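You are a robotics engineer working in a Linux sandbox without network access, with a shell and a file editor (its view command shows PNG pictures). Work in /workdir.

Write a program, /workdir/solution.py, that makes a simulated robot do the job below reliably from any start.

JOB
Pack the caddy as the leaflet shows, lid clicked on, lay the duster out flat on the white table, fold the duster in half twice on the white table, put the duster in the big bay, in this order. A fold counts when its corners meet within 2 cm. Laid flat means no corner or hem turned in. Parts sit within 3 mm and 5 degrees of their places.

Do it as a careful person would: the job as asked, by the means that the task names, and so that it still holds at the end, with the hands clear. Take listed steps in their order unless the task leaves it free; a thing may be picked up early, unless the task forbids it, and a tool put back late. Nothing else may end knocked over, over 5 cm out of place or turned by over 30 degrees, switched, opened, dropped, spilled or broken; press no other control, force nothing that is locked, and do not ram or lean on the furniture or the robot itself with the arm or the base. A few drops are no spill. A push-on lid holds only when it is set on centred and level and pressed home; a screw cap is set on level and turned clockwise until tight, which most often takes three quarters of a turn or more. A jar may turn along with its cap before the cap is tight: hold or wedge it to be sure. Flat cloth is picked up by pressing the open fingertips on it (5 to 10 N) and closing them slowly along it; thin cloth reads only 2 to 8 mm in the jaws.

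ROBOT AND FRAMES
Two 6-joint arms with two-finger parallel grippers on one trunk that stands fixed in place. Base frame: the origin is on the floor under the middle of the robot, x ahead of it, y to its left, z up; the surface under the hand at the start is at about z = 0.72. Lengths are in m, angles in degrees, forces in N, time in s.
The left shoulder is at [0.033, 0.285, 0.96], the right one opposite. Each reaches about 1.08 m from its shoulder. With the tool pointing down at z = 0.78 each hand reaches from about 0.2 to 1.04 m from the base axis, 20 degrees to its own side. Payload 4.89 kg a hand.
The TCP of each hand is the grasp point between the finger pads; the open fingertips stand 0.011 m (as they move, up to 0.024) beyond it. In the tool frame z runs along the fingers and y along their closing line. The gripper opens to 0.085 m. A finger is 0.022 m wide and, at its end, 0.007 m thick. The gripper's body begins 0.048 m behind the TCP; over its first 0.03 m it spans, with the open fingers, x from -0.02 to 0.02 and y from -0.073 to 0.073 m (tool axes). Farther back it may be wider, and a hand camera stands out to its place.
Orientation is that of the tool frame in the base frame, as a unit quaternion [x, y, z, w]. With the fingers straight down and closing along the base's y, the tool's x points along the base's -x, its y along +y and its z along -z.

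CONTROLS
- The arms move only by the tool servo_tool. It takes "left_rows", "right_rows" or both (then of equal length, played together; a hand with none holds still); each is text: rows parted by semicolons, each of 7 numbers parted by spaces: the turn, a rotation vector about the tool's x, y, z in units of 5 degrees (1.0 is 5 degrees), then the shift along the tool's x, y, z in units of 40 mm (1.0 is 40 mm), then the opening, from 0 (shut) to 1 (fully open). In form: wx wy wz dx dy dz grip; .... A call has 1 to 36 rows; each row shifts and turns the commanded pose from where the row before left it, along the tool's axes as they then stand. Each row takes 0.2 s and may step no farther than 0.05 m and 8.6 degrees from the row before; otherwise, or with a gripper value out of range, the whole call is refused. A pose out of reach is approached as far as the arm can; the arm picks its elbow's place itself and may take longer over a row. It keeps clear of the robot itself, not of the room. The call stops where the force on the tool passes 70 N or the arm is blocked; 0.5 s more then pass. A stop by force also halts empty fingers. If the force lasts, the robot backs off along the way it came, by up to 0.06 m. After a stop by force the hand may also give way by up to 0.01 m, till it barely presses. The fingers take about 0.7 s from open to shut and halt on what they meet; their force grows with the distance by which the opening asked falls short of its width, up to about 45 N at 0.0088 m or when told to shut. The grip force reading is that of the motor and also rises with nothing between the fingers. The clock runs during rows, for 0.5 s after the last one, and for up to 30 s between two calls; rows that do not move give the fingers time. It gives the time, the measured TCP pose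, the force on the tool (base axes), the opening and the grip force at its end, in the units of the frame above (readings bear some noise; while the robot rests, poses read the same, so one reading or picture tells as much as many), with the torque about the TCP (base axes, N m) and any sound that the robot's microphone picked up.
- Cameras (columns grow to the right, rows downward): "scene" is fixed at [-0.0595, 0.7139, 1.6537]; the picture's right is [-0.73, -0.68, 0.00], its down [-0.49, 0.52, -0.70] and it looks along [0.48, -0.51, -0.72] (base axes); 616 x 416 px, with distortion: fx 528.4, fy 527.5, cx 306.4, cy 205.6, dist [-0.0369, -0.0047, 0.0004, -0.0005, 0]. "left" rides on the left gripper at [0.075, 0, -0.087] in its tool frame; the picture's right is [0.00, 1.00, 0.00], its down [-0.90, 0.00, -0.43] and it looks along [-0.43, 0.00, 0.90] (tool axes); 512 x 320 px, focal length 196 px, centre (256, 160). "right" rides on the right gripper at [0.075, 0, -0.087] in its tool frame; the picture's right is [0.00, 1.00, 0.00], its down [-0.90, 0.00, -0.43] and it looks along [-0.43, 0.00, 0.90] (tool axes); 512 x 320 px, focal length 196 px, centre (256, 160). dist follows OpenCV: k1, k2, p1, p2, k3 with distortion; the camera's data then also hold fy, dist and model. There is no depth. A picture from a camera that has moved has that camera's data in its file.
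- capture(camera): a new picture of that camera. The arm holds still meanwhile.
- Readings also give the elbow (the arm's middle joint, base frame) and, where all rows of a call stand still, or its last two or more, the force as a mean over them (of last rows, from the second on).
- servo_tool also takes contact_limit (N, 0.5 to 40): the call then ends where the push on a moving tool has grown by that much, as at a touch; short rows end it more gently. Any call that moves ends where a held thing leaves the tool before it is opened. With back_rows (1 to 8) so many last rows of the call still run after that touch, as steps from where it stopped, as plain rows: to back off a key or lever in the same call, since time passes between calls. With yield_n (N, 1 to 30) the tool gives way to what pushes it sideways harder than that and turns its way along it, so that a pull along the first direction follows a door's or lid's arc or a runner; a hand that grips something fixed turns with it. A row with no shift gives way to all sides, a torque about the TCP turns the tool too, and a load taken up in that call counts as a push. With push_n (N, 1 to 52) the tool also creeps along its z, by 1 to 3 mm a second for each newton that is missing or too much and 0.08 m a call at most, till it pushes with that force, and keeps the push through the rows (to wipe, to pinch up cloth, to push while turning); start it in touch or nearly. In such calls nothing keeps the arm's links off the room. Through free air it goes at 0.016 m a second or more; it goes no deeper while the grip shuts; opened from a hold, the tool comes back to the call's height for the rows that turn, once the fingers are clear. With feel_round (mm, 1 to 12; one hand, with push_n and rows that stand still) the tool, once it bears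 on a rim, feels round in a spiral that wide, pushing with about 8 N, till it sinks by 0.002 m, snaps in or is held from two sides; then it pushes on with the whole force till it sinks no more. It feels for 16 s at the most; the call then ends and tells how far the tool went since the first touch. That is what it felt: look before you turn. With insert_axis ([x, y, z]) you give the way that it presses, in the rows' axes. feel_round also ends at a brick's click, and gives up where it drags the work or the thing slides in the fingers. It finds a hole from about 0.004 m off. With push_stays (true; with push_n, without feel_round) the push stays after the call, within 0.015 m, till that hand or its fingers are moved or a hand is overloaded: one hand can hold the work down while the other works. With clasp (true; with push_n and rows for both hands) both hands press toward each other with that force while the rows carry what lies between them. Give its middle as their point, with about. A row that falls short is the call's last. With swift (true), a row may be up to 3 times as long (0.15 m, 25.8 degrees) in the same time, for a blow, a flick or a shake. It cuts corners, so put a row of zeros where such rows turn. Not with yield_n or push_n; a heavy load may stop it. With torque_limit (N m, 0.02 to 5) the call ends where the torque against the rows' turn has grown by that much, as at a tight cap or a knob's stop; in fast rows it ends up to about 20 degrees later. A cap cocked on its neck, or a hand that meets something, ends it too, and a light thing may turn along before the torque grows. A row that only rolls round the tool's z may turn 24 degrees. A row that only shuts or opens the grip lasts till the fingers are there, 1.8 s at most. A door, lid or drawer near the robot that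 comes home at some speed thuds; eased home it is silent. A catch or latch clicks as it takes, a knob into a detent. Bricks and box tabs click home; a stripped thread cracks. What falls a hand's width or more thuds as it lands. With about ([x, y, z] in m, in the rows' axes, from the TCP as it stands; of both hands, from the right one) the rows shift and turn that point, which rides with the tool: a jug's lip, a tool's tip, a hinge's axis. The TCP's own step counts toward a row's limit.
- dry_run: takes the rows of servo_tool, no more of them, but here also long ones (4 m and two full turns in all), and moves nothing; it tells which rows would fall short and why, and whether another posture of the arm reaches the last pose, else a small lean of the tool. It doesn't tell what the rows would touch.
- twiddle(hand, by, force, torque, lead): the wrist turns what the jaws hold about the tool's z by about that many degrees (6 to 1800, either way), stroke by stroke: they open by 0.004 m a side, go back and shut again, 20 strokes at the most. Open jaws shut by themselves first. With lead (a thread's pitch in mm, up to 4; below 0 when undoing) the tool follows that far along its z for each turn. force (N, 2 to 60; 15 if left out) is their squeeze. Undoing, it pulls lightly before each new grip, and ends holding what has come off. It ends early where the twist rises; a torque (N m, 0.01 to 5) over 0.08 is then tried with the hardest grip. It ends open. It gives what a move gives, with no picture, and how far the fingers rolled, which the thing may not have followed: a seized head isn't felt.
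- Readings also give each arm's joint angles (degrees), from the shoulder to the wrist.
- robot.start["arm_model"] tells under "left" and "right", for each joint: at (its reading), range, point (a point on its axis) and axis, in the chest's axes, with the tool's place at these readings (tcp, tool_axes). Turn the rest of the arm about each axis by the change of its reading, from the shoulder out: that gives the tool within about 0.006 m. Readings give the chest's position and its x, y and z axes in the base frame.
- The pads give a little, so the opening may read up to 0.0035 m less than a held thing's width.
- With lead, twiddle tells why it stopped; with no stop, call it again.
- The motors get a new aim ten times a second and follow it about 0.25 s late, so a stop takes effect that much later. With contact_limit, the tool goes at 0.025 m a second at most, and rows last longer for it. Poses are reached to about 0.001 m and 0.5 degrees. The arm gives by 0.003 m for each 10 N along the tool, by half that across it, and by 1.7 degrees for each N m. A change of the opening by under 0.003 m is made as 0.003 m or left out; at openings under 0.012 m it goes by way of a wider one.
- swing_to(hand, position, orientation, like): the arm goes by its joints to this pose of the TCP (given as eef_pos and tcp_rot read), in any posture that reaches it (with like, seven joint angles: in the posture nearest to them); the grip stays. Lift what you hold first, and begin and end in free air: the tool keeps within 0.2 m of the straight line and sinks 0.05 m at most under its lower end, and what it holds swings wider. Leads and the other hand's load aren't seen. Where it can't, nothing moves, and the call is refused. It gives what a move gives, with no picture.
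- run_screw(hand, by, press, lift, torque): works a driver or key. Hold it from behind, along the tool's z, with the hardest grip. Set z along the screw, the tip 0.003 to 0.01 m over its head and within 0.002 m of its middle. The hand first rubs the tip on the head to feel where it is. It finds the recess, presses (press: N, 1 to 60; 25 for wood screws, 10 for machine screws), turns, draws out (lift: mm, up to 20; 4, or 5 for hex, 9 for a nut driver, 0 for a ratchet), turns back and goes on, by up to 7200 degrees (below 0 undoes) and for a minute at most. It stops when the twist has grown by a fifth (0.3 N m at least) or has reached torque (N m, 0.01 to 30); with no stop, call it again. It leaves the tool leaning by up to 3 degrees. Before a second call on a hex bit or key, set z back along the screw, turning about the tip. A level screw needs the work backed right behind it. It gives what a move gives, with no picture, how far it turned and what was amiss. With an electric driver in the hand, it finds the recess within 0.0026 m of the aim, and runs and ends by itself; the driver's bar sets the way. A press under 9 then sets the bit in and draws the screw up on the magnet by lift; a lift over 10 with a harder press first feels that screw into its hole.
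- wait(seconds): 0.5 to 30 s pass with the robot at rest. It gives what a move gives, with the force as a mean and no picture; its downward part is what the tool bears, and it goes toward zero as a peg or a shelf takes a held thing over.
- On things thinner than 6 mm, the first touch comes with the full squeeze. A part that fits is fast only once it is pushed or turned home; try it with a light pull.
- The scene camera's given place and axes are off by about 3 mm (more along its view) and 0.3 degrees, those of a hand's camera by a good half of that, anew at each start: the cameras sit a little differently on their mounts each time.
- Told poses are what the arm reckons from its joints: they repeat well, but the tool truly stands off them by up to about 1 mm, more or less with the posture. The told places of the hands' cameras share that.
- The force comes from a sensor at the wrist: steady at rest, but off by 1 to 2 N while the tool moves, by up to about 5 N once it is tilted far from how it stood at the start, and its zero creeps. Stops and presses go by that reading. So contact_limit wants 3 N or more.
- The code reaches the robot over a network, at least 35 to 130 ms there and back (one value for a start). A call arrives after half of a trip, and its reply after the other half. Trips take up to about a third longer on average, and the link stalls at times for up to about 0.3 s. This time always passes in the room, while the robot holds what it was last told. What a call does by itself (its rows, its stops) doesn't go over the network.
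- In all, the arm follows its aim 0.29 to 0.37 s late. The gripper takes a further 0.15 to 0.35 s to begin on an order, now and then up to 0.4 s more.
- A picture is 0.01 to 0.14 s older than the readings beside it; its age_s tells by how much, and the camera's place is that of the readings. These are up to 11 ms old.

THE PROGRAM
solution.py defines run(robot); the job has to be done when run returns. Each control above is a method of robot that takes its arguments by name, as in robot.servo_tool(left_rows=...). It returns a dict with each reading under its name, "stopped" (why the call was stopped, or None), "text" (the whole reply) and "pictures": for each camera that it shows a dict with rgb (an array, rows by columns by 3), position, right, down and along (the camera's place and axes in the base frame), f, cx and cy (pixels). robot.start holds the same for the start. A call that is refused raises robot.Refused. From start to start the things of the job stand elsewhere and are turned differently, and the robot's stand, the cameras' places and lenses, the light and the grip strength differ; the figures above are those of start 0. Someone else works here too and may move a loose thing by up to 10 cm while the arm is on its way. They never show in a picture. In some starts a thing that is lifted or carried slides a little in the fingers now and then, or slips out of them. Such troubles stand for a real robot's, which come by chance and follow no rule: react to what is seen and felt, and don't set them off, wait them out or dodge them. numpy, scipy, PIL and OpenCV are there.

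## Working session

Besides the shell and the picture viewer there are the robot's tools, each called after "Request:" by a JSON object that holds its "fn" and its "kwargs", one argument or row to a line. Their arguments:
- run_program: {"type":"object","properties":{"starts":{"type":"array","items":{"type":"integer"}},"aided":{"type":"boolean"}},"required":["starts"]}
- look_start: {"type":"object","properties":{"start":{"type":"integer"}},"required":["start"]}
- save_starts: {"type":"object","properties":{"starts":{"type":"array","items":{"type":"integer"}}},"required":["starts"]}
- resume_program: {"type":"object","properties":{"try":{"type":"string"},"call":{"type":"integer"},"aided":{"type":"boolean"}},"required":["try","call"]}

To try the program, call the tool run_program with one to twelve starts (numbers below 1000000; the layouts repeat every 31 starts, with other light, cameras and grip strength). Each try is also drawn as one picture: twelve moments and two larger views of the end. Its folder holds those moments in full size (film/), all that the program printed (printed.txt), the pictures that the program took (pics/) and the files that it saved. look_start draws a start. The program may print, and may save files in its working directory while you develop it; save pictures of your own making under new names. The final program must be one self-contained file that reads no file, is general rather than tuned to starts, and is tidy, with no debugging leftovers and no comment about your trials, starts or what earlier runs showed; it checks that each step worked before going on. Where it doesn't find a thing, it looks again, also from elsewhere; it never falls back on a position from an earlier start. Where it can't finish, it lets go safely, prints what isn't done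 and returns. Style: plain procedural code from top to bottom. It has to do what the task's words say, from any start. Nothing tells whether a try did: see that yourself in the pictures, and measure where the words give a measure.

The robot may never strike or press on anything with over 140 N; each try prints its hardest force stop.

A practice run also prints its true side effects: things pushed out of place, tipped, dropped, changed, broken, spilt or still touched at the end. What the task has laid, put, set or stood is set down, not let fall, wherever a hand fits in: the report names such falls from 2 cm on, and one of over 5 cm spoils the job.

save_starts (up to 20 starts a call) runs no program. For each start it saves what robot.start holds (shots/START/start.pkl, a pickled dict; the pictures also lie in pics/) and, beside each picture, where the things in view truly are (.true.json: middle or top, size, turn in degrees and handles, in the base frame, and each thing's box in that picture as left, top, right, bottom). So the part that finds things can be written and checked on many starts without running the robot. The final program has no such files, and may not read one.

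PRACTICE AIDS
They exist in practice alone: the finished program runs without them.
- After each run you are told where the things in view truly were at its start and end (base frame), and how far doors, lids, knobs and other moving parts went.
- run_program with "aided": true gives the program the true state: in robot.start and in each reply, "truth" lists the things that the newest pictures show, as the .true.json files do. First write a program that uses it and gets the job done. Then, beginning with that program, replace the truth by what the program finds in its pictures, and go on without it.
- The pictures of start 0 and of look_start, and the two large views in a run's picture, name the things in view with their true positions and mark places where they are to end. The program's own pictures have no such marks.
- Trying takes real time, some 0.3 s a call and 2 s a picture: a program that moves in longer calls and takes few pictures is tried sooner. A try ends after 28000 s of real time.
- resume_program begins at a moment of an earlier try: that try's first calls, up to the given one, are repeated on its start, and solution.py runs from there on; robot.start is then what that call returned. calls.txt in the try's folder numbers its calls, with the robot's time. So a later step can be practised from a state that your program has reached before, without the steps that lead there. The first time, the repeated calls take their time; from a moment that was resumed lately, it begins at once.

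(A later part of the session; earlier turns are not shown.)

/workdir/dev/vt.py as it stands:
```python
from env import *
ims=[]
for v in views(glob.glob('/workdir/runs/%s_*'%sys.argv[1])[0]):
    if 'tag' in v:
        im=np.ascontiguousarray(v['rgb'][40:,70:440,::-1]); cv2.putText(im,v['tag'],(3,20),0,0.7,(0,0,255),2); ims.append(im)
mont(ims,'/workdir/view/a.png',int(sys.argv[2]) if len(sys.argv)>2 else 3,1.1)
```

```bash
cd /workdir/dev; grep -E "^(OVER|SAY|SCOOP)" ../runs/080_start319/log.txt | cut -c1-130; python3 vt.py 080 4
```

```text
OVER 0.3229 0.0325 -3.6078
OVER 0.3229 0.005 -0.54
OVER 0.3229 0.0023 -0.4651
SCOOP 2 0.012
SAY base   (542 -67 73) (603 -58 2) (604 -57 1) (498 -88 50) top 0.793 spread 121 363.9
SAY bad    (537 -67 77) (603 -58 2) (604 -57 1) (497 -88 49) top 0.797 spread 121 372.6
SAY b+tw35 (552 -69 71) (603 -58 2) (604 -57 1) (498 -89 48) top 0.794 spread 120 382.5
SAY b+hitw (553 -67 69) (603 -58 2) (604 -57 1) (498 -89 45) top 0.793 spread 119 393.2
SAY b+hi55 (552 -67 68) (603 -58 2) (604 -57 1) (497 -94 38) top 0.794 spread 119 403.1
SAY b+early (553 -68 68) (603 -58 2) (604 -57 1) (496 -97 38) top 0.794 spread 121 413.2
SAY b+mid  (546 -65 72) (603 -58 2) (604 -57 1) (496 -93 40) top 0.793 spread 120 423.7
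SAY bad    (547 -63 76) (603 -58 2) (604 -57 1) (498 -87 54) top 0.796 spread 122 432.4
SAY left   (620 -63 5) (604 -58 1) (604 -57 1) (611 -67 23) top 0.743 spread 25 443.7
```

View /workdir/view/a.png

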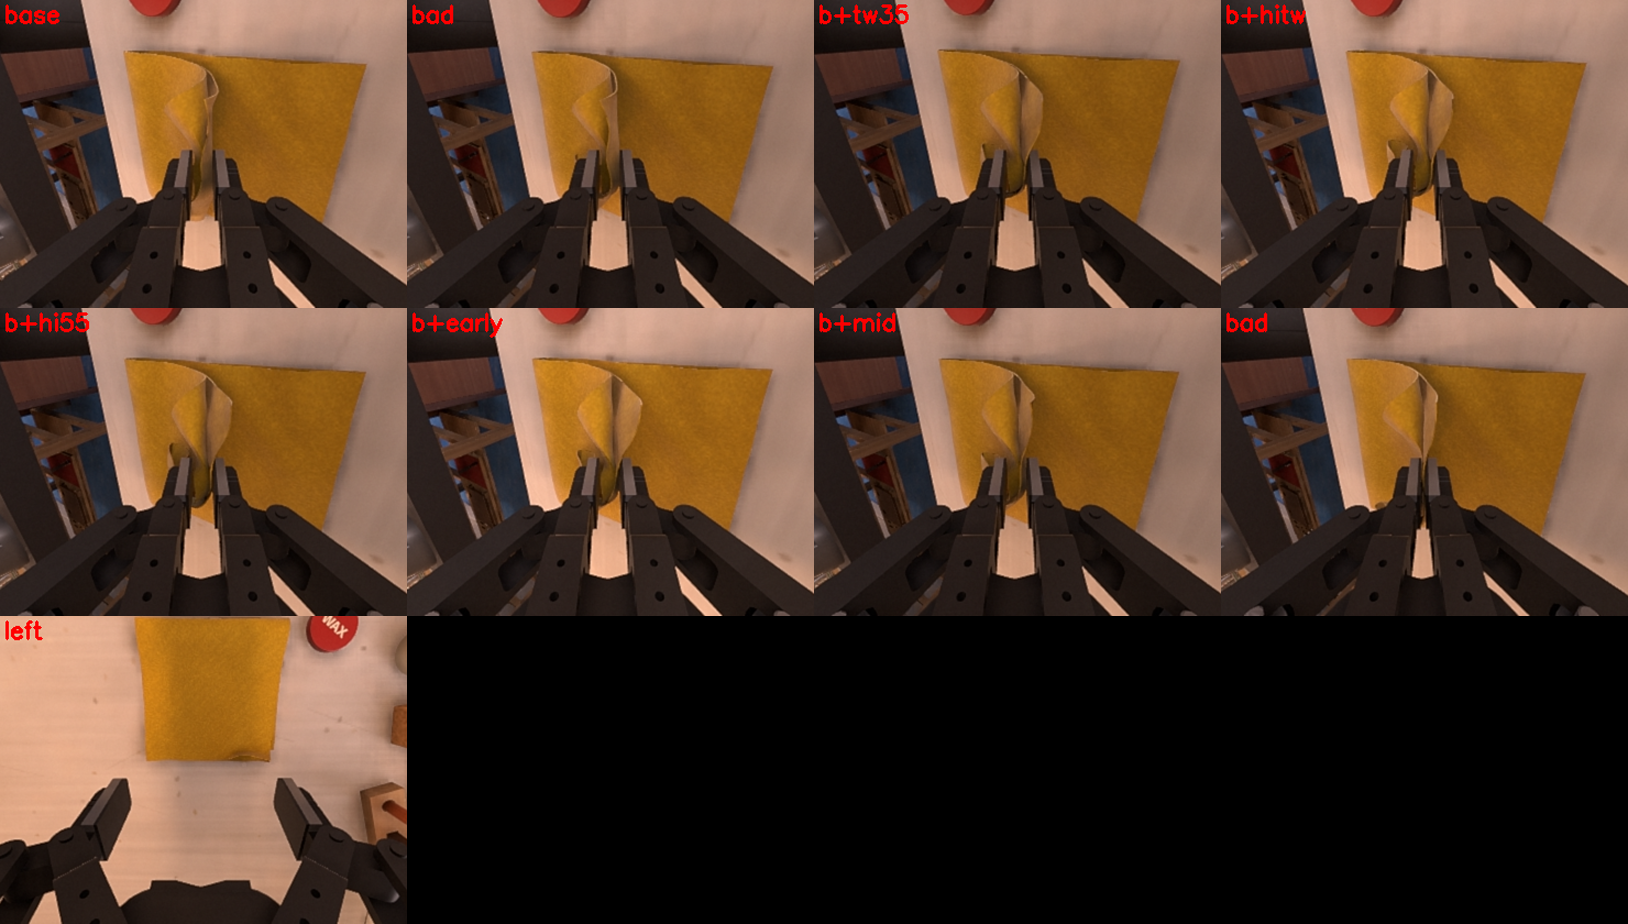

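```bash
cd /workdir; wc -l src/*.py dev/lab.py; cat dev/lab.py; cat src/g_folds.py
```

```text
   264 src/a_motion.py
   118 src/b_pictures.py
   380 src/c_things.py
   529 src/d_packing.py
   103 src/e_duster_look.py
   644 src/f_duster.py
   296 src/g_folds.py
    56 src/h_run.py
    53 dev/lab.py
  2443 total
import os
def K():
    return np.array(TRUTH['duster']['own_corners'])
def meet(tag, say=True):
    k = K()
    text = '%s %s z%s %s %s' % (tag, sorted(round(length(k[i] - k[j]) * 1000) for i in range(4) for j in range(i)), np.round(k[:, 2] * 1000 - 720).astype(int).tolist(), TRUTH['duster']['lies_open'], TRUTH['duster']['top_z'])
    log('MEET', text)
    if say: print(text)
def lab_begin(robot, caddy, holder, spot):
    begin(robot)
    now['opening'] = {h: FULL_OPEN for h in HANDS}
    for h in HANDS: now['yaw'][h] = where(h)[3]
    now['spot'] = now['duster'] = np.array(spot); now['heap'] = None; now['held'] = []; now['open sides'] = []
    now['packed'] = list(PARTS); note_caddy(np.array(caddy)); now['feet'] = {n: PARTS[n]['rest'] for n in PARTS}; now['places']['holder'] = np.array(holder)
    grid = make_grid(np.array(caddy[:2]) + [-0.195, -0.86], np.array(caddy[:2]) + [0.41, -0.2], 0.005); now['clear'] = (grid, np.ones(grid['shape'], bool))
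def pop():
    lines = open('/workdir/dev/queue.txt').read().strip().split('\n')
    open('/workdir/dev/queue.txt', 'w').write('\n'.join(lines[1:]) + '\n')
    print(lines[0]); log('PARAMS', lines[0])
    V = eval('dict(%s)' % lines[0]); globals().update({k: v for k, v in V.items() if k.isupper()})
    return V
def log_sheet(sheet):
    log("SHEET", sheet["area"] / DUSTER_SIDE ** 2, sheet["sides"], sheet["corner gaps"], sheet["hem gaps"], true_skew(sheet), np.round(K()[:, 2] * 1000 - 720))
def no_packing(robot):
    find_parts(robot, ("holder", "cork", "tin", "lid"), find_caddy(robot))
    for n in ('brush', 'stick'): now['places'].pop(n)
def log_measure(sheet, heights):
    k = K(); k = k[[np.argmin(np.linalg.norm(k[:, :2] - c, axis=1)) for c in sheet['corners']]]
    log("SHEET2", sheet["area"] / DUSTER_SIDE ** 2, sheet["sides"], sheet["corner gaps"], 'h', np.round(heights * 1000), 'true', np.round(k[:, 2] * 1000 - 720), np.round((k[:, :2] - sheet['corners']) * 1000))
def log_halves(tag, lay, layers):
    k = K(); hand = next(iter(lay['grips'])); c = np.mean([tips(h) for h in lay['grips']], 0)
    out = spun(lay['grips'][hand]['out'], where(hand)[3] - lay['poses'][hand][3])
    if tag in ("land", "end"): out = lay["way"]
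    if tag == 'pinch': now['k order'] = np.lexsort(((k[:, :2] - c[:2]) @ out, (k[:, :2] - c[:2]) @ leftward(out) * (layers == 1) > 0))
    q = k[now['k order']]
    text = '%s %s' % (tag, ' '.join('(%d %d %d)' % (round((x - c)[:2] @ out * 1000), round((x - c)[:2] @ leftward(out) * 1000), round(x[2] * 1000 - 720)) for x in q))
    log('HALVES', text)
    if now.get('say'): print('  ', text, [width(h) for h in lay['grips']])
def log_uncurl(tip):
    kind, k0, mid = now['uncurl']; i = int(np.argmin(np.linalg.norm(k0[:, :2] - tip, axis=1))); k = K(); o = unit(k0[i, :2] - mid)
    log('UNCURL', kind, i, 'z', round(k0[i, 2] * 1000 - 720), round(k[i, 2] * 1000 - 720), 'out', round((k - k0)[i, :2] @ o * 1000), 'aside', round((k - k0)[i, :2] @ leftward(o) * 1000), 'aim', round((tip - k0[i, :2]) @ o * 1000), 'top', TRUTH['duster']['top_z'])
def spread(n):
    k = K(); d = sorted(length(k[i] - k[j]) for i in range(4) for j in range(i))
    return d[1] if n == 1 else d[-1]
def say(tag):
    k = K(); log('SAY %-6s' % tag, ' '.join('(%d %d %d)' % tuple(np.round(q * 1000 - [0, 0, 720])) for q in k), 'top', TRUTH['duster']['top_z'], 'spread', round(spread(2) * 1000), now['clock'])
LIMIT = PATIENCE = 800; ATTEMPTS = 6; SIDE_OK = 0.0095; GAP_OK = 0.011
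WHOLE_BITE = 0.045; LET_GO_BACK = 0.0; LET_GO_STEP = -0.002
def lay_variant(sheet):
    global WHOLE_BITE, LET_GO_BACK, LET_GO_STEP
    r = np.random.default_rng(int(now['clock'] * 100)).integers(2, size=3)
    WHOLE_BITE, LET_GO_BACK, LET_GO_STEP = (0.045, 0.034)[r[0]], (0.0, 0.009)[r[1]], (-0.002, -0.0007)[r[2]]
    log('VARIANT', *r, sheet['area'] / DUSTER_SIDE ** 2)


# ---------------------------------------------------------------- folding over from the table's edge
# The strip is slid till its end overhangs the near edge. There one finger gets under both layers,
# so that they are taken without a crease, and the end is rolled over onto the far one.

SCOOP_GAP, SCOOP_LEAN = 0.07, 30.0
SCOOP_INSET, SCOOP_BITE = 0.05, 0.022
OVERHANG, CORNER_OVERHANG = 0.016, 0.027
SCOOP_PATH = [(0.04, -0.026), (0.005, -0.026), (0.005, 0.006)]


def finger_pose(point, lean, gap, side, yaw=-90.0):
    """A hand that leans along its closing line, with the inner edge of its rear (-1) or front (1) fingertip at a point."""
    p = pose(point, point[2], yaw, lean * toward(yaw + 90))
    p[:3] -= axes(p) @ [0.0, side * gap / 2, tip_length(gap)]
    return p


def scooping(hand, y, beyond, above, gap=SCOOP_GAP):
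    """A hand that leans ahead, with the lower fingertip this far beyond the table's near edge and above its top."""
    return finger_pose([now["edge"] - beyond, y, TABLE_Z + above], -SIDE[hand] * SCOOP_LEAN, gap, SIDE[hand], SIDE[hand] * 90)


def way_down(hand, y):
    """The poses that bring a hand down beside the table's near edge."""
    beside = scooping(hand, y, *SCOOP_PATH[0])
    return [at_height(beside, 0.92), raised(beside, 0.05), beside]


def scooping_line(robot, hand, choices):
    """The first y of these at which a hand can get under what overhangs the table's edge, or None."""
    routes = ((y, way_down(hand, y) + [scooping(hand, y, 0.0, 0.005, 0.0)]) for y in choices)
    return next((y for y, route in routes if arms_can(robot, approach({})[:2] + [{hand: p} for p in route])), None)


def scoop(robot, hand, y, layers):
    """From beside the table, lift one finger under the cloth that overhangs, and shut the other on it."""
    go(robot, {hand: [scooping(hand, y, *station) for station in SCOOP_PATH[1:]]}, speed=0.06, rest=1)
    if layers == 4: snap(robot, hand); say("under")  # dev
    gaps = np.linspace(SCOOP_GAP, 0.0, 13)
    play(robot, {hand: [(scooping(hand, y, *SCOOP_PATH[-1], lagging), gap) for lagging, gap in zip(gaps, [*gaps[1:], 0.0])]})
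    set_jaws(robot, [hand], 0.0)
    log("SCOOP", layers, width(hand)); snap(robot, hand)  # dev
    if width(hand) < 0.0007 + 0.00055 * layers:
        raise Trouble("the duster's edge was not caught")


def shove(robot, place, across, legs):
    """Press two fingertips on the folded duster, either side of a place, and slide it over the table by these shifts and turns."""
    half_turn = sum(spin for _, spin in legs) / 2
    p = tips_pose(place, TABLE_Z + 0.008, wrap(heading(across) + half_turn - 115, 180) + 25 - half_turn, (0.0, 0.0), SCOOP_GAP)
    go(robot, routes_of(approach({"right": p})), 0.02, opening=SCOOP_GAP)
    press_evenly(robot, "right", p, dict(pleat_grip(place, across, SCOOP_GAP), push=6))
    for shift, spin in legs:
        shares = np.linspace(0.0, 1.0, math.ceil(max(length(shift) / 0.012, abs(spin) / 6)) + 2)[1:]
        play(robot, {"right": [(where("right") + pose(shift, 0.0, spin) * share, SCOOP_GAP) for share in shares]}, push_n=6, push_stays=True)
    go(robot, {"right": raised(where("right"), 0.05)}, 0.03)


def last_fold(sheet):
    """The middle of the sheet's last fold, and the way that it faces."""
    sides = np.roll(sheet["corners"], -1, axis=0) - sheet["corners"]
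    i = np.argmin([leftward(unit(side)) @ now["spine"] for side in sides])
    return sheet["corners"][i] + sides[i] / 2, -leftward(unit(sides[i] - sides[i - 2]))


def turn_to(robot, sheet, facing, pivot, middle):
    """Slide the folded duster to a pivot, turn it there till its last fold faces a heading, and slide its middle to a place.

    It is turned too far and back again, which takes the twist out of the cloth between the fingertips."""
    out = last_fold(sheet)[1]
    spin = wrap(facing - heading(out))
    beyond = float(np.clip(spin / 4, -12, 12))
    legs = [(pivot - sheet["middle"], 0.0), (np.zeros(2), spin + beyond), (middle - pivot, 0.0), (np.zeros(2), -beyond)]
    shove(robot, sheet["middle"], leftward(out), legs)
    now["spine"], now["open"], now["duster"] = toward(facing), spun(now["open"], spin), middle


def feel_edge(robot, y):
    """Note where the table's near edge is, by a light touch."""
    beside = scooping("right", y, 0.02, -0.012)
    go(robot, {"right": [at_height(beside, 0.92), raised(beside, 0.04), beside]}, opening=SCOOP_GAP, rest=1)
    if not move(robot, {"right": shifted(beside, [0.04, 0.0])}, speed=0.015, contact_limit=3):
        raise Trouble("the table's edge is not to be felt")
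    now["edge"] += where("right")[0] - beside[0] - 0.02
    log("EDGE", now["edge"] - TRUTH.get("white table", {"top": [0, 0]})["top"][0] + 0.304)  # dev
    go(robot, {"right": [scooping("right", y, 0.015, above) for above in (-0.012, 0.08)]}, 0.02)


def ends_of(sheet):
    """The near and the far end of a strip that lies along x, each as its right and its left corner."""
    by_x = sheet["corners"][np.argsort(sheet["corners"][:, 0])]
    return [end[np.argsort(end[:, 1])] for end in (by_x[:2], by_x[2:])]


def slide_over_edge(robot, sheet):
    """Draw the strip toward the robot till its end overhangs. Gives its two open corners."""
    near, far = ends_of(sheet)
    hem = length(far[1] - near[1])
    for leeway in (1.0, 1.0, 1.0, 1.5, 2.0):
        way = unit(far[1] - near[1])
        lacking = far[1, 0] - hem * way[0] - (now["edge"] - OVERHANG)
        log("OVER", hem, lacking, heading(way))  # dev
        if abs(lacking) < 0.004 * leeway and abs(heading(way)) < 3 * leeway:
            return near[1], far[1]
        place = far[1] - way * (hem - 0.075) - leftward(way) * DUSTER_SIDE / 4
        shove(robot, place, leftward(way), [([-lacking - 0.08 * way[1], 0.16 * way[1]], -heading(way))])
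        now["duster"] = np.array([now["edge"] + 0.145, far[:, 1].mean()])
        near, far = ends_of(measure_sheet(robot, 1))
    raise Trouble("the duster would not lie at the table's edge")


def corner_near(view, corner, ways):
    """Where a corner of the duster shows in a close view, given where it is expected and the ways out across its two edges."""
    outline = duster_outline([view], corner, 0.06)
    for out, along in (ways, ways[::-1]) if outline is not None else ():
        edge = outline[(np.abs((outline - corner) @ along + 0.02) < 0.011) & (np.abs((outline - corner) @ out) < 0.02)]
        if len(edge) > 15:
            corner = corner + out * np.median((edge - corner) @ out)
    return corner


def rolling(start, end, back, twist):
    """The poses that roll a held end over from start to above end, where the hand leans back and is turned by so much."""
    stations = ((0.04, 0.035, SCOOP_LEAN), (0.22, 0.08, 5.0), (0.48, 0.085, -30.0), (0.8, 0.055, -back), (1.0, 0.032, -back), (1.0, 0.014, -back))
    return [finger_pose([*(start + (end - start) * share), TABLE_Z + height], lean, 0.0, -1, twist * share - 90) for share, height, lean in stations]


def lean_back_at(place):
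    """How far the right hand can lean back over a place."""
    return next((back for back in range(35, -11, -5) if reachable("right", finger_pose([place[0] + 0.03, place[1], TABLE_Z + 0.02], -back, 0.0, -1))), -15)


def fold_over(robot, near, far):
    """Scoop up the strip's overhanging end and lay its open corner on the far one, which is watched on the way.

    A strip that reaches too far for the hand to lean back over its end is first pulled nearer."""
    y, twist = near[1] - SCOOP_INSET, 2 * heading(far - near)
    go(robot, {"right": way_down("right", y)}, opening=SCOOP_GAP, rest=1)
    log("NEAR", near, K()[np.argsort(K()[:, 0])[:2]])  # dev
    near = corner_near(snap(robot, "right"), np.array([now["edge"] - 0.008, near[1]]), (toward(180), toward(90)))
    log("NEAR", near)  # dev
    scoop(robot, "right", y, 2)
    jutting = spun([SCOOP_BITE, near[1] - y], twist)
    pulls = np.outer([0.0, 0.025, 0.045, 0.065, 0.085], toward(170 + twist / 2))
    pull = next((pull for pull in pulls if lean_back_at(far + pull - jutting) >= 30), pulls[-1])
    start, far = np.array([now["edge"] - 0.005, y]) + pull, far + pull
    back = lean_back_at(far - jutting)
    if pull.any():
        carry_through(robot, [{"right": finger_pose([*start, TABLE_Z + 0.014], SCOOP_LEAN, 0.0, -1)}], 0.06)
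    say("pull")  # dev
    carry_through(robot, [{"right": p} for p in rolling(start, far - jutting, back, twist)[:4]], 0.08)
    log("FAR", far, K()[np.argsort(K()[:, 2])[:2]])  # dev
    far = corner_near(snap(robot, "right"), far - [0.004, 0.0], (toward(twist / 2), toward(90 + twist / 2)))
    end = far - jutting
    log("FAR", far, pull, back, twist)  # dev
    carry_through(robot, [{"right": p} for p in rolling(start, end, back, twist)[4:]], 0.06, 0.008)
    snap(robot, "right"); say("land")  # dev
    gaps, low = np.linspace(0.0, 0.024, 5), 0.0115 + 0.031 * max(0.0, -math.radians(back))
    leaving = [finger_pose([*(end + toward(twist) * ahead), TABLE_Z + height], -back, gap, 1, twist - 90) for ahead, height, gap in
               [(0.001, low, gap) for gap in gaps] + [(0.029, low, gaps[-1]), (0.038, 0.06, gaps[-1])]]
    play(robot, {"right": list(zip(leaving, [*gaps[1:], gaps[-1]]))})
    go(robot, {"right": leaving[-2:]}, 0.02, speed=0.06)
    snap(robot, "right"); say("left")  # dev
    now["spine"], now["open"], now["duster"] = toward(180), toward(45), far - 0.083


def fold_again(robot, sheet):
    """Fold the strip in half and give it as it then lies. Where the robot stands too near to the table for a scoop, it takes a pleat."""
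    y = scooping_line(robot, "right", now["spot"][1] + np.array([0.03, 0.08, 0.11]))
    turn_to(robot, sheet, -90.0, now["spot"], np.array([now["spot"][0], now["spot"][1] if y is None else y - 0.03]))
    if y is None:
        return fold_in_half(robot, measure_sheet(robot, 1), 2)
    feel_edge(robot, y)
    fold_over(robot, *slide_over_edge(robot, measure_sheet(robot, 1)))
    return measure_sheet(robot, 2)


# ---------------------------------------------------------------- into the bay
# Each station of the route gives a distance back from where the corners are let go, a height and a lean.

BAY_REACH = 0.088
BAY_ROUTE = [(0.24, 0.27, 0.0), (0.235, 0.235, 0.0), (0.13, 0.125, -15.0), (0.045, 0.04, -30.0), (0.0, 0.02, -30.0)]


def corner_over_edge(robot, sheet, y):
    """Turn the folded duster till its four corners point at the robot, and slide them over the table's edge. Gives their y."""
    for _ in range(3):
        i = np.argmax(sheet["corners"] @ now["open"])
        out = unit(unit(sheet["corners"][i] - sheet["corners"][i - 1]) + unit(sheet["corners"][i] - sheet["corners"][i - 3]))
        spin, reach = wrap(180 - heading(out)), (sheet["corners"][i] - sheet["middle"]) @ out + 0.003
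        now["duster"] = np.array([now["edge"] - CORNER_OVERHANG + reach, y])
        shift = now["duster"] - sheet["middle"]
        log("CORNER", spin, shift, sheet["corners"][i], K().mean(0))  # dev
        if abs(spin) < 8 and abs(shift[0]) < 0.005 and abs(shift[1]) < 0.02:
            return sheet["corners"][i, 1]
        shove(robot, sheet["middle"], leftward(out), [(np.zeros(2), spin * 1.04), (shift, 0.0)])
        say("edge")  # dev
        sheet, now["open"] = measure_sheet(robot, 2), toward(180)
    raise Trouble("the duster would not lie at the table's edge")


def put_in_bay(robot, sheet):
    """Scoop the folded duster up by its four corners, and draw it down across the bay from corner to corner."""
    caddy = now["places"]["caddy"]
    bay, yaw = in_base(caddy, BAY_MIDDLE), caddy[2] + 45
    y = scooping_line(robot, PACKER, caddy[1] - np.array([0.35, 0.3, 0.4]))
    if y is None:
        return pinch_into_bay(robot, sheet)
    y = corner_over_edge(robot, sheet, y)
    go(robot, routes_of(approach({})[:2]), 0.03)
    go(robot, {PACKER: way_down(PACKER, y)}, opening=SCOOP_GAP, rest=1)
    snap(robot, PACKER); say("ready")  # dev
    scoop(robot, PACKER, y, 4)
    say("scoop")  # dev
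    way, held = toward(yaw + 90), tips(PACKER)[:2]
    goal = bay + way * BAY_REACH
    stations = [finger_pose([held[0] + ahead, held[1], TABLE_Z + height], lean, 0.0, 1, 90.0) for ahead, height, lean in ((0.0, 0.04, -SCOOP_LEAN), (0.1, 0.27, 0.0))]
    stations += [finger_pose([*(goal - way * back), TABLE_Z + height], lean, 0.0, 1, yaw) for back, height, lean in BAY_ROUTE]
    stations = [leaned_to_reach(PACKER, p) for p in stations]
    carry_through(robot, [{PACKER: p} for p in stations[:3]], 0.1)
    say("hang"); snap(robot, PACKER)  # dev
    carry_through(robot, [{PACKER: p} for p in stations[3:]], 0.08, 0.008)
    say("land"); snap(robot, PACKER)  # dev
    gaps = np.linspace(0.0, 0.028, 5)
    leaving = [finger_pose([*goal, TABLE_Z + BAY_ROUTE[-1][1]], BAY_ROUTE[-1][2], gap, 1, yaw) for gap in gaps]
    play(robot, {PACKER: list(zip(leaving, [*gaps[1:], gaps[-1]]))})
    go(robot, {PACKER: [leaving[-1] + [*way * ahead, up, 0, 0, 0] for ahead, up in ((0.022, 0.008), (0.045, 0.06))]}, 0.02, speed=0.06)
    snap(robot, PACKER)  # dev


def pinch_into_bay(robot, sheet):
    """Turn the folded duster on the table, take it by its last fold, and trail it over the wall into the bay."""
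    caddy = now["places"]["caddy"]
    bay, way = in_base(caddy, BAY_MIDDLE), toward(caddy[2] + 90)
    start = bay + way * ((now["spot"] - bay) @ way + 0.05)
    turn_to(robot, sheet, heading(way), start, start)
    sheet = measure_sheet(robot, 2)
    meet("turned", False)  # dev
    corners = sheet["corners"]
    middles = (corners + np.roll(corners, -1, axis=0)) / 2
    i = np.argmax(middles @ way)
    out = -leftward(unit(corners[i - 3] - corners[i]))
    grip = edge_grip(middles[i], out, 4, 0.01, 0.06)
    goal = bay + way * ((grip["at"] - sheet["middle"]) @ out + 0.012)
    run, wall = (goal - grip["at"]) @ way, (goal - bay) @ way + 0.1
    route = [(0.3, run * 0.3 - 0.02, 0.02), (1.0, run - 0.06, 0.055), (1.0, wall - 0.045, 0.055), (1.0, 0.045, 0.03)]
    lay = take_hold(robot, [plan_lay({PACKER: grip}, heading(way) - heading(out), way, goal, route, floor=FLOOR_Z, into=["caddy"])])
    log_halves("pinch", lay, 2)  # dev
    carry_through(robot, stations_of(lay), 0.09, 0.008)
    snap(robot, PACKER); log_halves("land", lay, 2)  # dev
    let_go(robot, dict(lay, stroke=0.078))
    log_halves("end", lay, 2)  # dev


def lies_in_bay(robot):
    """Whether the duster lies between the bay's walls, and still as a neat square."""
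    caddy = now["places"]["caddy"]
    bay = in_base(caddy, BAY_MIDDLE)
    view = overhead(robot, bay, 0.3, -90.0, 12.0, PACKER)
    outline = duster_outline([view], bay, 0.2, FLOOR_Z + 0.01)
    if outline is None:
        raise Trouble("the duster did not get into the bay")
    sheet, now["duster"] = fit_sheet(outline), outline.mean(0)
    log("BAY", sheet["sides"] - DUSTER_SIDE / 2, sheet["corner gaps"], np.abs(spun(outline - bay, -caddy[2])).max(0)); rumpled(view, outline, FLOOR_Z + 0.01)  # dev
    return (np.all(np.abs(spun(outline - bay, -caddy[2])) < np.array(BAY_SIZE) / 2 + 0.01) and sheet["corner gaps"].max() < 0.018
            and np.abs(sheet["sides"] - DUSTER_SIDE / 2).max() < 0.025 and not rumpled(view, outline, FLOOR_Z + 0.01))


def lift_to_spot(robot, place):
    """Pinch up the duster at a place on or beside the caddy, and lay it down on the work spot."""
    caddy, lays = now["places"]["caddy"], []
    way = toward(caddy[2] - 90)
    floor = (FLOOR_Z if abs((place - caddy[:2]) @ way) < CADDY_SIZE[1] / 2 else TABLE_Z) + 0.006
    route = [(0.0, 0.0, 0.2), (0.0, 0.0, 0.41), (0.5, 0.1, 0.41), (1.0, 0.2, 0.36), (1.0, 0.13, 0.2)]
    for aside in [np.zeros(2)] + [0.04 * toward(degrees) for degrees in range(0, 360, 90)]:
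        for further in (0.12, 0.04, -0.04, -0.12):
            grip = dict(pleat_grip(place + aside, -way, 0.05), floor=floor)
            lays.append(plan_lay({PACKER: grip}, 0.0, way, now["spot"] + way * further, route, into=["caddy"]))
    hang_and_lay(robot, take_hold(robot, [dict(lay, cost=cost + now["chance"].uniform(0, 6)) for cost, lay in enumerate(lays) if lay]))
    now["open"] = np.zeros(2)


def fetch_back(robot):
    """Bring a duster that lies by the caddy, or at the table's edge, back to the work spot."""
    caddy = now["places"]["caddy"]
    spot = in_base(caddy, [0.0, -0.12])
    outline = duster_outline([overhead(robot, spot, 0.42, -90.0, 0.0, PACKER)], spot, 0.3)
    if outline is not None and outline[:, 1].mean() > caddy[1] - 0.24:
        return lift_to_spot(robot, outline.mean(0))
    outline = look_at_duster(robot)
    if outline[:, 0].min() < now["edge"] + 0.01:
        place = outline.mean(0)
        shove(robot, place, toward(90), [(np.array([max(0.08, now["spot"][0] - place[0]), 0.0]), 0.0)])
        now["duster"] = now["spot"]
```

```bash
cd /workdir; cat src/h_run.py; cat src/a_motion.py
```

```text
# ---------------------------------------------------------------- the job

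def make_sure_of_fold(sheet, folds):
    """A fold that misses its mark leaves the outline too large or notched at a corner, or the top layer rumpled."""
    wanted = np.array([0.5, 0.5, 1.0, 1.0] if folds == 1 else [0.5] * 4) * DUSTER_SIDE - 0.005
    log("CHECK", folds, np.sort(sheet["sides"]) - wanted, sheet["corner gaps"], sheet["hem gaps"]); meet("fold%d" % folds, False); rumpled(now["view"], sheet["outline"])  # dev
    if np.abs(np.sort(sheet["sides"]) - wanted).max() > SIDE_OK or sheet["corner gaps"].max() > GAP_OK or rumpled(now["view"], sheet["outline"]):
        raise Trouble("the corners did not meet in fold %d" % folds)
    return sheet


def stow_duster(robot):
    """Lay out the duster, fold it twice and put it in the bay. A step that fails starts all that over."""
    for attempt in range(ATTEMPTS):
        try:
            if attempt:
                fetch_back(robot)
            sheet = lay_out_flat(robot)
            meet("flat", False)  # dev
            sheet = make_sure_of_fold(fold_in_half(robot, sheet, 1), 1)
            sheet = make_sure_of_fold(fold_again(robot, sheet), 2)
            put_in_bay(robot, sheet)
            meet("bay")  # dev
            if now["clock"] < LIMIT + 100: lies_in_bay(robot); continue  # dev
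            if lies_in_bay(robot):
                return
        except Trouble as trouble:
            log("TROUBLE", trouble); meet("trouble", False)  # dev
            drop_everything(robot)
            if now["clock"] > PATIENCE:
                raise trouble
    raise Trouble("it would not fold neatly")


def withdraw(robot):
    """Lower whatever is still held till it touches, let it go, and take both hands away."""
    for hand in HANDS:
        if now["opening"][hand] < 0.001 < width(hand):
            move(robot, {hand: leaned_to_reach(hand, at_height(where(hand), TABLE_Z + 0.02))}, contact_limit=4)
            set_jaws(robot, [hand], min(FULL_OPEN, width(hand) + 0.012))
    move(robot, {hand: [leaned_to_reach(hand, at_height(where(hand), max(0.95, where(hand)[2]))), rest_pose(hand)] for hand in HANDS})


def run(robot):
    begin(robot)
    undone = "The caddy is not packed, and the duster is not folded and put away"
    try:
        pack_caddy(robot)
        undone = "The duster is not folded and put away"
        find_work_spot(robot)
        stow_duster(robot)
    except (Trouble, robot.Refused) as trouble:
        print("%s: %s." % (undone, trouble))
    withdraw(robot)
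"""Pack the polishing caddy, then lay out the duster, fold it twice and put it in the big bay."""
import math

import cv2
import numpy as np
from scipy import ndimage
from scipy.optimize import least_squares
from scipy.spatial.transform import Rotation

HANDS = ("left", "right")
SIDE = {"left": 1.0, "right": -1.0}
TABLE_Z = 0.72
FULL_OPEN = 0.085
CAMERA_ON_TOOL = np.array([0.075, 0.0, -0.087])

# What the program knows: the newest readings, what each hand was last told, and what it has seen.
now = {}


class Trouble(Exception):
    """A step that could not be done."""


# ---------------------------------------------------------------- geometry
# A pose is [x, y, z, yaw, lean x, lean y]: the TCP, the turn about the fingers' axis (0: closing
# along the base's y), and the degrees by which the fingers point ahead and to the left of down.

def unit(v):
    v = np.asarray(v, float)
    return v / max(np.linalg.norm(v), 1e-12)


def length(v):
    return float(np.linalg.norm(v))


def heading(v):
    return math.degrees(math.atan2(v[1], v[0]))


def toward(degrees):
    return np.array([math.cos(math.radians(degrees)), math.sin(math.radians(degrees))])


def leftward(v):
    return np.array([-v[1], v[0]])


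def wrap(angle, period=360.0):
    return (angle + period / 2) % period - period / 2


def turn(vector_in_degrees):
    return Rotation.from_rotvec(vector_in_degrees, degrees=True).as_matrix()


def pose(xy, z, yaw=0.0, lean=(0.0, 0.0)):
    return np.array([xy[0], xy[1], z, yaw, lean[0], lean[1]], float)


def raised(p, by):
    return p + [0, 0, by, 0, 0, 0]


def at_height(p, z):
    return raised(p, z - p[2])


def shifted(p, by):
    return p + [by[0], by[1], 0, 0, 0, 0]


def spun(v, degrees):
    v, (c, s) = np.asarray(v, float), toward(degrees)
    return np.stack([c * v[..., 0] - s * v[..., 1], s * v[..., 0] + c * v[..., 1]], -1)


def axes(p):
    return turn([p[5], -p[4], 0]) @ turn([0, 0, p[3]]) @ np.diag([-1.0, 1.0, -1.0])


def pose_from_axes(position, frame, near_yaw):
    z = frame[:, 2]
    lean = unit(z[:2]) * math.degrees(math.atan2(length(z[:2]), -z[2]))
    upright = turn([lean[1], -lean[0], 0]).T @ frame
    return pose(position, position[2], near_yaw + wrap(heading(-upright[:, 0]) - near_yaw), lean)


def tip_length(width):
    """How far the fingertips stand beyond the TCP at an opening; they swing on an arc."""
    return math.sqrt(0.057 ** 2 - (width / 2 - 0.006) ** 2) - 0.0327


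def tips_pose(xy, z, yaw, lean, gap):
    """The pose that puts the lowest edge of the fingertips at height z over xy."""
    p = pose(xy, z, yaw, lean)
    frame = axes(p)
    p[:3] -= frame[:, 2] * tip_length(gap)
    return raised(p, 0.011 * abs(frame[2, 0]) + (gap / 2 + 0.007) * abs(frame[2, 1]))


def arm_stretch(hand, p):
    """For a pose: how far the wrist is from the shoulder, and the angle of the last joint."""
    frame = axes(p)
    wrist = p[:3] - 0.242 * frame[:, 2] - now["shoulder"][hand]
    offset = math.degrees(math.asin(min(1.0, 0.134 / length(wrist[:2]))))
    ahead = toward(heading(wrist) + SIDE[hand] * offset)
    across = np.append(leftward(ahead), 0.0)
    link = unit(np.cross(frame[:, 2], across))
    inner = wrist - 0.1 * link
    roll = math.degrees(math.atan2(-link @ frame[:, 1], -link @ frame[:, 0]))
    rough = p[3] - heading(ahead)
    return math.hypot(inner[:2] @ ahead, inner[2]), rough + wrap(roll - rough)


def reachable(hand, p):
    stretch, roll = arm_stretch(hand, p)
    return 0.165 < stretch < 0.805 and abs(roll) < 168


def outward(hand, p):
    return unit(p[:2] - now["shoulder"][hand][:2])


def leaned_to_reach(hand, p):
    """The pose, with the fingers pointing away from the shoulder or toward it as far as is needed to reach it."""
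    way = outward(hand, p) * (1 if arm_stretch(hand, p)[0] > 0.5 else -1)
    for extra in range(0, 46, 3):
        leaned = np.concatenate([p[:4], p[4:] + extra * way])
        if 0.16 < arm_stretch(hand, leaned)[0] < 0.8:
            break
    return leaned


def level_poses(hand, xy, z, yaw, gap, lean=(0.0, 0.0), stroke=(0.0, 0.0), most=35):
    """The poses that have both fingertips level over xy and stay in reach through a stroke, the most upright first."""
    for extra in sorted(range(-most, most + 1, 5), key=abs):
        p = tips_pose(xy, z, yaw, np.array(lean) + toward(yaw) * extra, gap)
        if reachable(hand, p) and reachable(hand, shifted(p, stroke)):
            yield p


def level_pose(*arguments):
    return next(level_poses(*arguments), None)


def rest_pose(hand):
    return pose([0.45, 0.45 if hand == "left" else -0.57], 1.08)


# ---------------------------------------------------------------- moving

def note(reply):
    now.update({key: value for key, value in reply.items() if key != "pictures"})
    now["clicks"] += sum(sound in line for line in reply.get("text", "").splitlines() if line.startswith("heard")
                         for sound in ("snap", "click"))
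    return reply


def where(hand):
    frame = Rotation.from_quat(now[hand + "_tcp_rot"]).as_matrix()
    return pose_from_axes(np.array(now[hand + "_eef_pos"]), frame, now["yaw"][hand])


def tips(hand):
    p = where(hand)
    return p[:3] + axes(p)[:, 2] * tip_length(width(hand))


def width(hand):
    return now[hand + "_grip_width"]


def force(hand):
    return np.array(now[hand + "_force"])


def row_text(a, b, opening):
    frame = axes(a)
    spin = Rotation.from_matrix(frame.T @ axes(b)).as_rotvec(degrees=True) / 5
    shift = frame.T @ (b[:3] - a[:3]) / 0.04
    return " ".join("%.5f" % v for v in (*spin, *shift, min(1.0, max(0.0, opening / FULL_OPEN))))


def play(robot, paths, **options):
    """Play, for each hand, a list of (pose, opening), one a row. Gives why it stopped, or None."""
    count = len(next(iter(paths.values())))
    last = {hand: where(hand) for hand in paths}
    for first in range(0, count, 36):
        rows = {}
        for hand, path in paths.items():
            texts = []
            for p, opening in path[first:first + 36]:
                texts.append(row_text(last[hand], p, opening))
                last[hand], now["opening"][hand] = p, opening
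            rows[hand + "_rows"] = ";".join(texts)
        reply = note(robot.servo_tool(**rows, **options))
        for hand in paths:
            now["yaw"][hand] = (now["yaw"][hand] + last[hand][3]) / 2
            now["yaw"][hand] = where(hand)[3]
        if reply["stopped"]:
            return reply["stopped"]
    return None


def move(robot, routes, speed=0.22, rest=0, opening=None, **options):
    """Move the hands together through their lists of poses, with a soft start and end."""
    routes = {hand: np.vstack([where(hand), route]) for hand, route in routes.items()}
    cost = np.zeros(len(next(iter(routes.values()))) - 1)
    for route in routes.values():
        legs = np.diff(route, axis=0)
        turning = np.abs(legs[:, 3]) + np.linalg.norm(legs[:, 4:], axis=1)
        cost = np.maximum(cost, np.maximum(np.linalg.norm(legs[:, :3], axis=1) / (0.2 * speed), turning / 8.3))
    marks = np.concatenate([[0.0], np.cumsum(cost + 1e-6)])
    strides = np.ones(max(1, math.ceil(marks[-1])))
    if marks[-1] > 2:
        strides = np.concatenate([[0.5], strides[1:], [0.5]])
    times = np.cumsum(np.concatenate([strides, np.zeros(rest)])) / strides.sum() * marks[-1]
    paths = {}
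    for hand, route in routes.items():
        gap = now["opening"][hand] if opening is None else opening
        paths[hand] = [(p, gap) for p in np.stack([np.interp(times, marks, c) for c in route.T], 1)]
    return play(robot, paths, **options)


def miss(hand, p):
    """How far the hand is from a pose, with 1 degree counted as 1 mm."""
    error = where(hand) - p
    return max(length(error[:3]), length(error[3:]) / 1000)


def go(robot, routes, within=0.008, **options):
    """Move through free air and make sure that the hands got there."""
    stopped = move(robot, routes, **options)
    if stopped and "left the tool" in stopped and min(now["opening"][hand] for hand in routes) > 0.004:
        stopped = move(robot, routes, **options)
    ends = {hand: np.atleast_2d(route)[-1] for hand, route in routes.items()}
    if not stopped and any(miss(hand, end) > within - 0.002 for hand, end in ends.items()):
        stopped = move(robot, ends, **{**options, "rest": 1})
    if stopped or any(miss(hand, end) > within for hand, end in ends.items()):
        raise Trouble("the arm did not get where it was sent" + (" (%s)" % stopped if stopped else ""))


def set_jaws(robot, hands, opening, rows=1, **options):
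    paths = {}
    for hand in hands:
        gaps = np.linspace(min(width(hand), FULL_OPEN), opening, rows + 1)[1:]
        paths[hand] = [(where(hand), gap) for gap in gaps]
    return play(robot, paths, **options)


def begin(robot):
    now.clear()
    now.update({"clicks": 0, "places": {}, "feet": {}, "in holder": {"brush", "stick"}, "packed": [], "jaws off": 0.0, "felt": 0.0,
                "spine": np.zeros(2), "open": np.zeros(2), "last way": np.zeros(2), "chance": np.random.default_rng(0)})
    note(robot.start)
    now["mount"] = {hand: np.zeros(6) for hand in HANDS}
    now["yaw"] = {hand: 0.0 for hand in HANDS}
    now["opening"] = {hand: FULL_OPEN for hand in HANDS}
    chest = np.array(robot.start["chest position"])
    now["shoulder"] = {hand: chest + [0.06, 0.42 * SIDE[hand], 0.0] for hand in HANDS}
    for hand in HANDS:
        if hand not in robot.start.get("pictures", {}): learn_tint(hand, np.uint8([[[230, 215, 200]]])); continue  # dev
        learn_tint(hand, robot.start["pictures"][hand]["rgb"])
```

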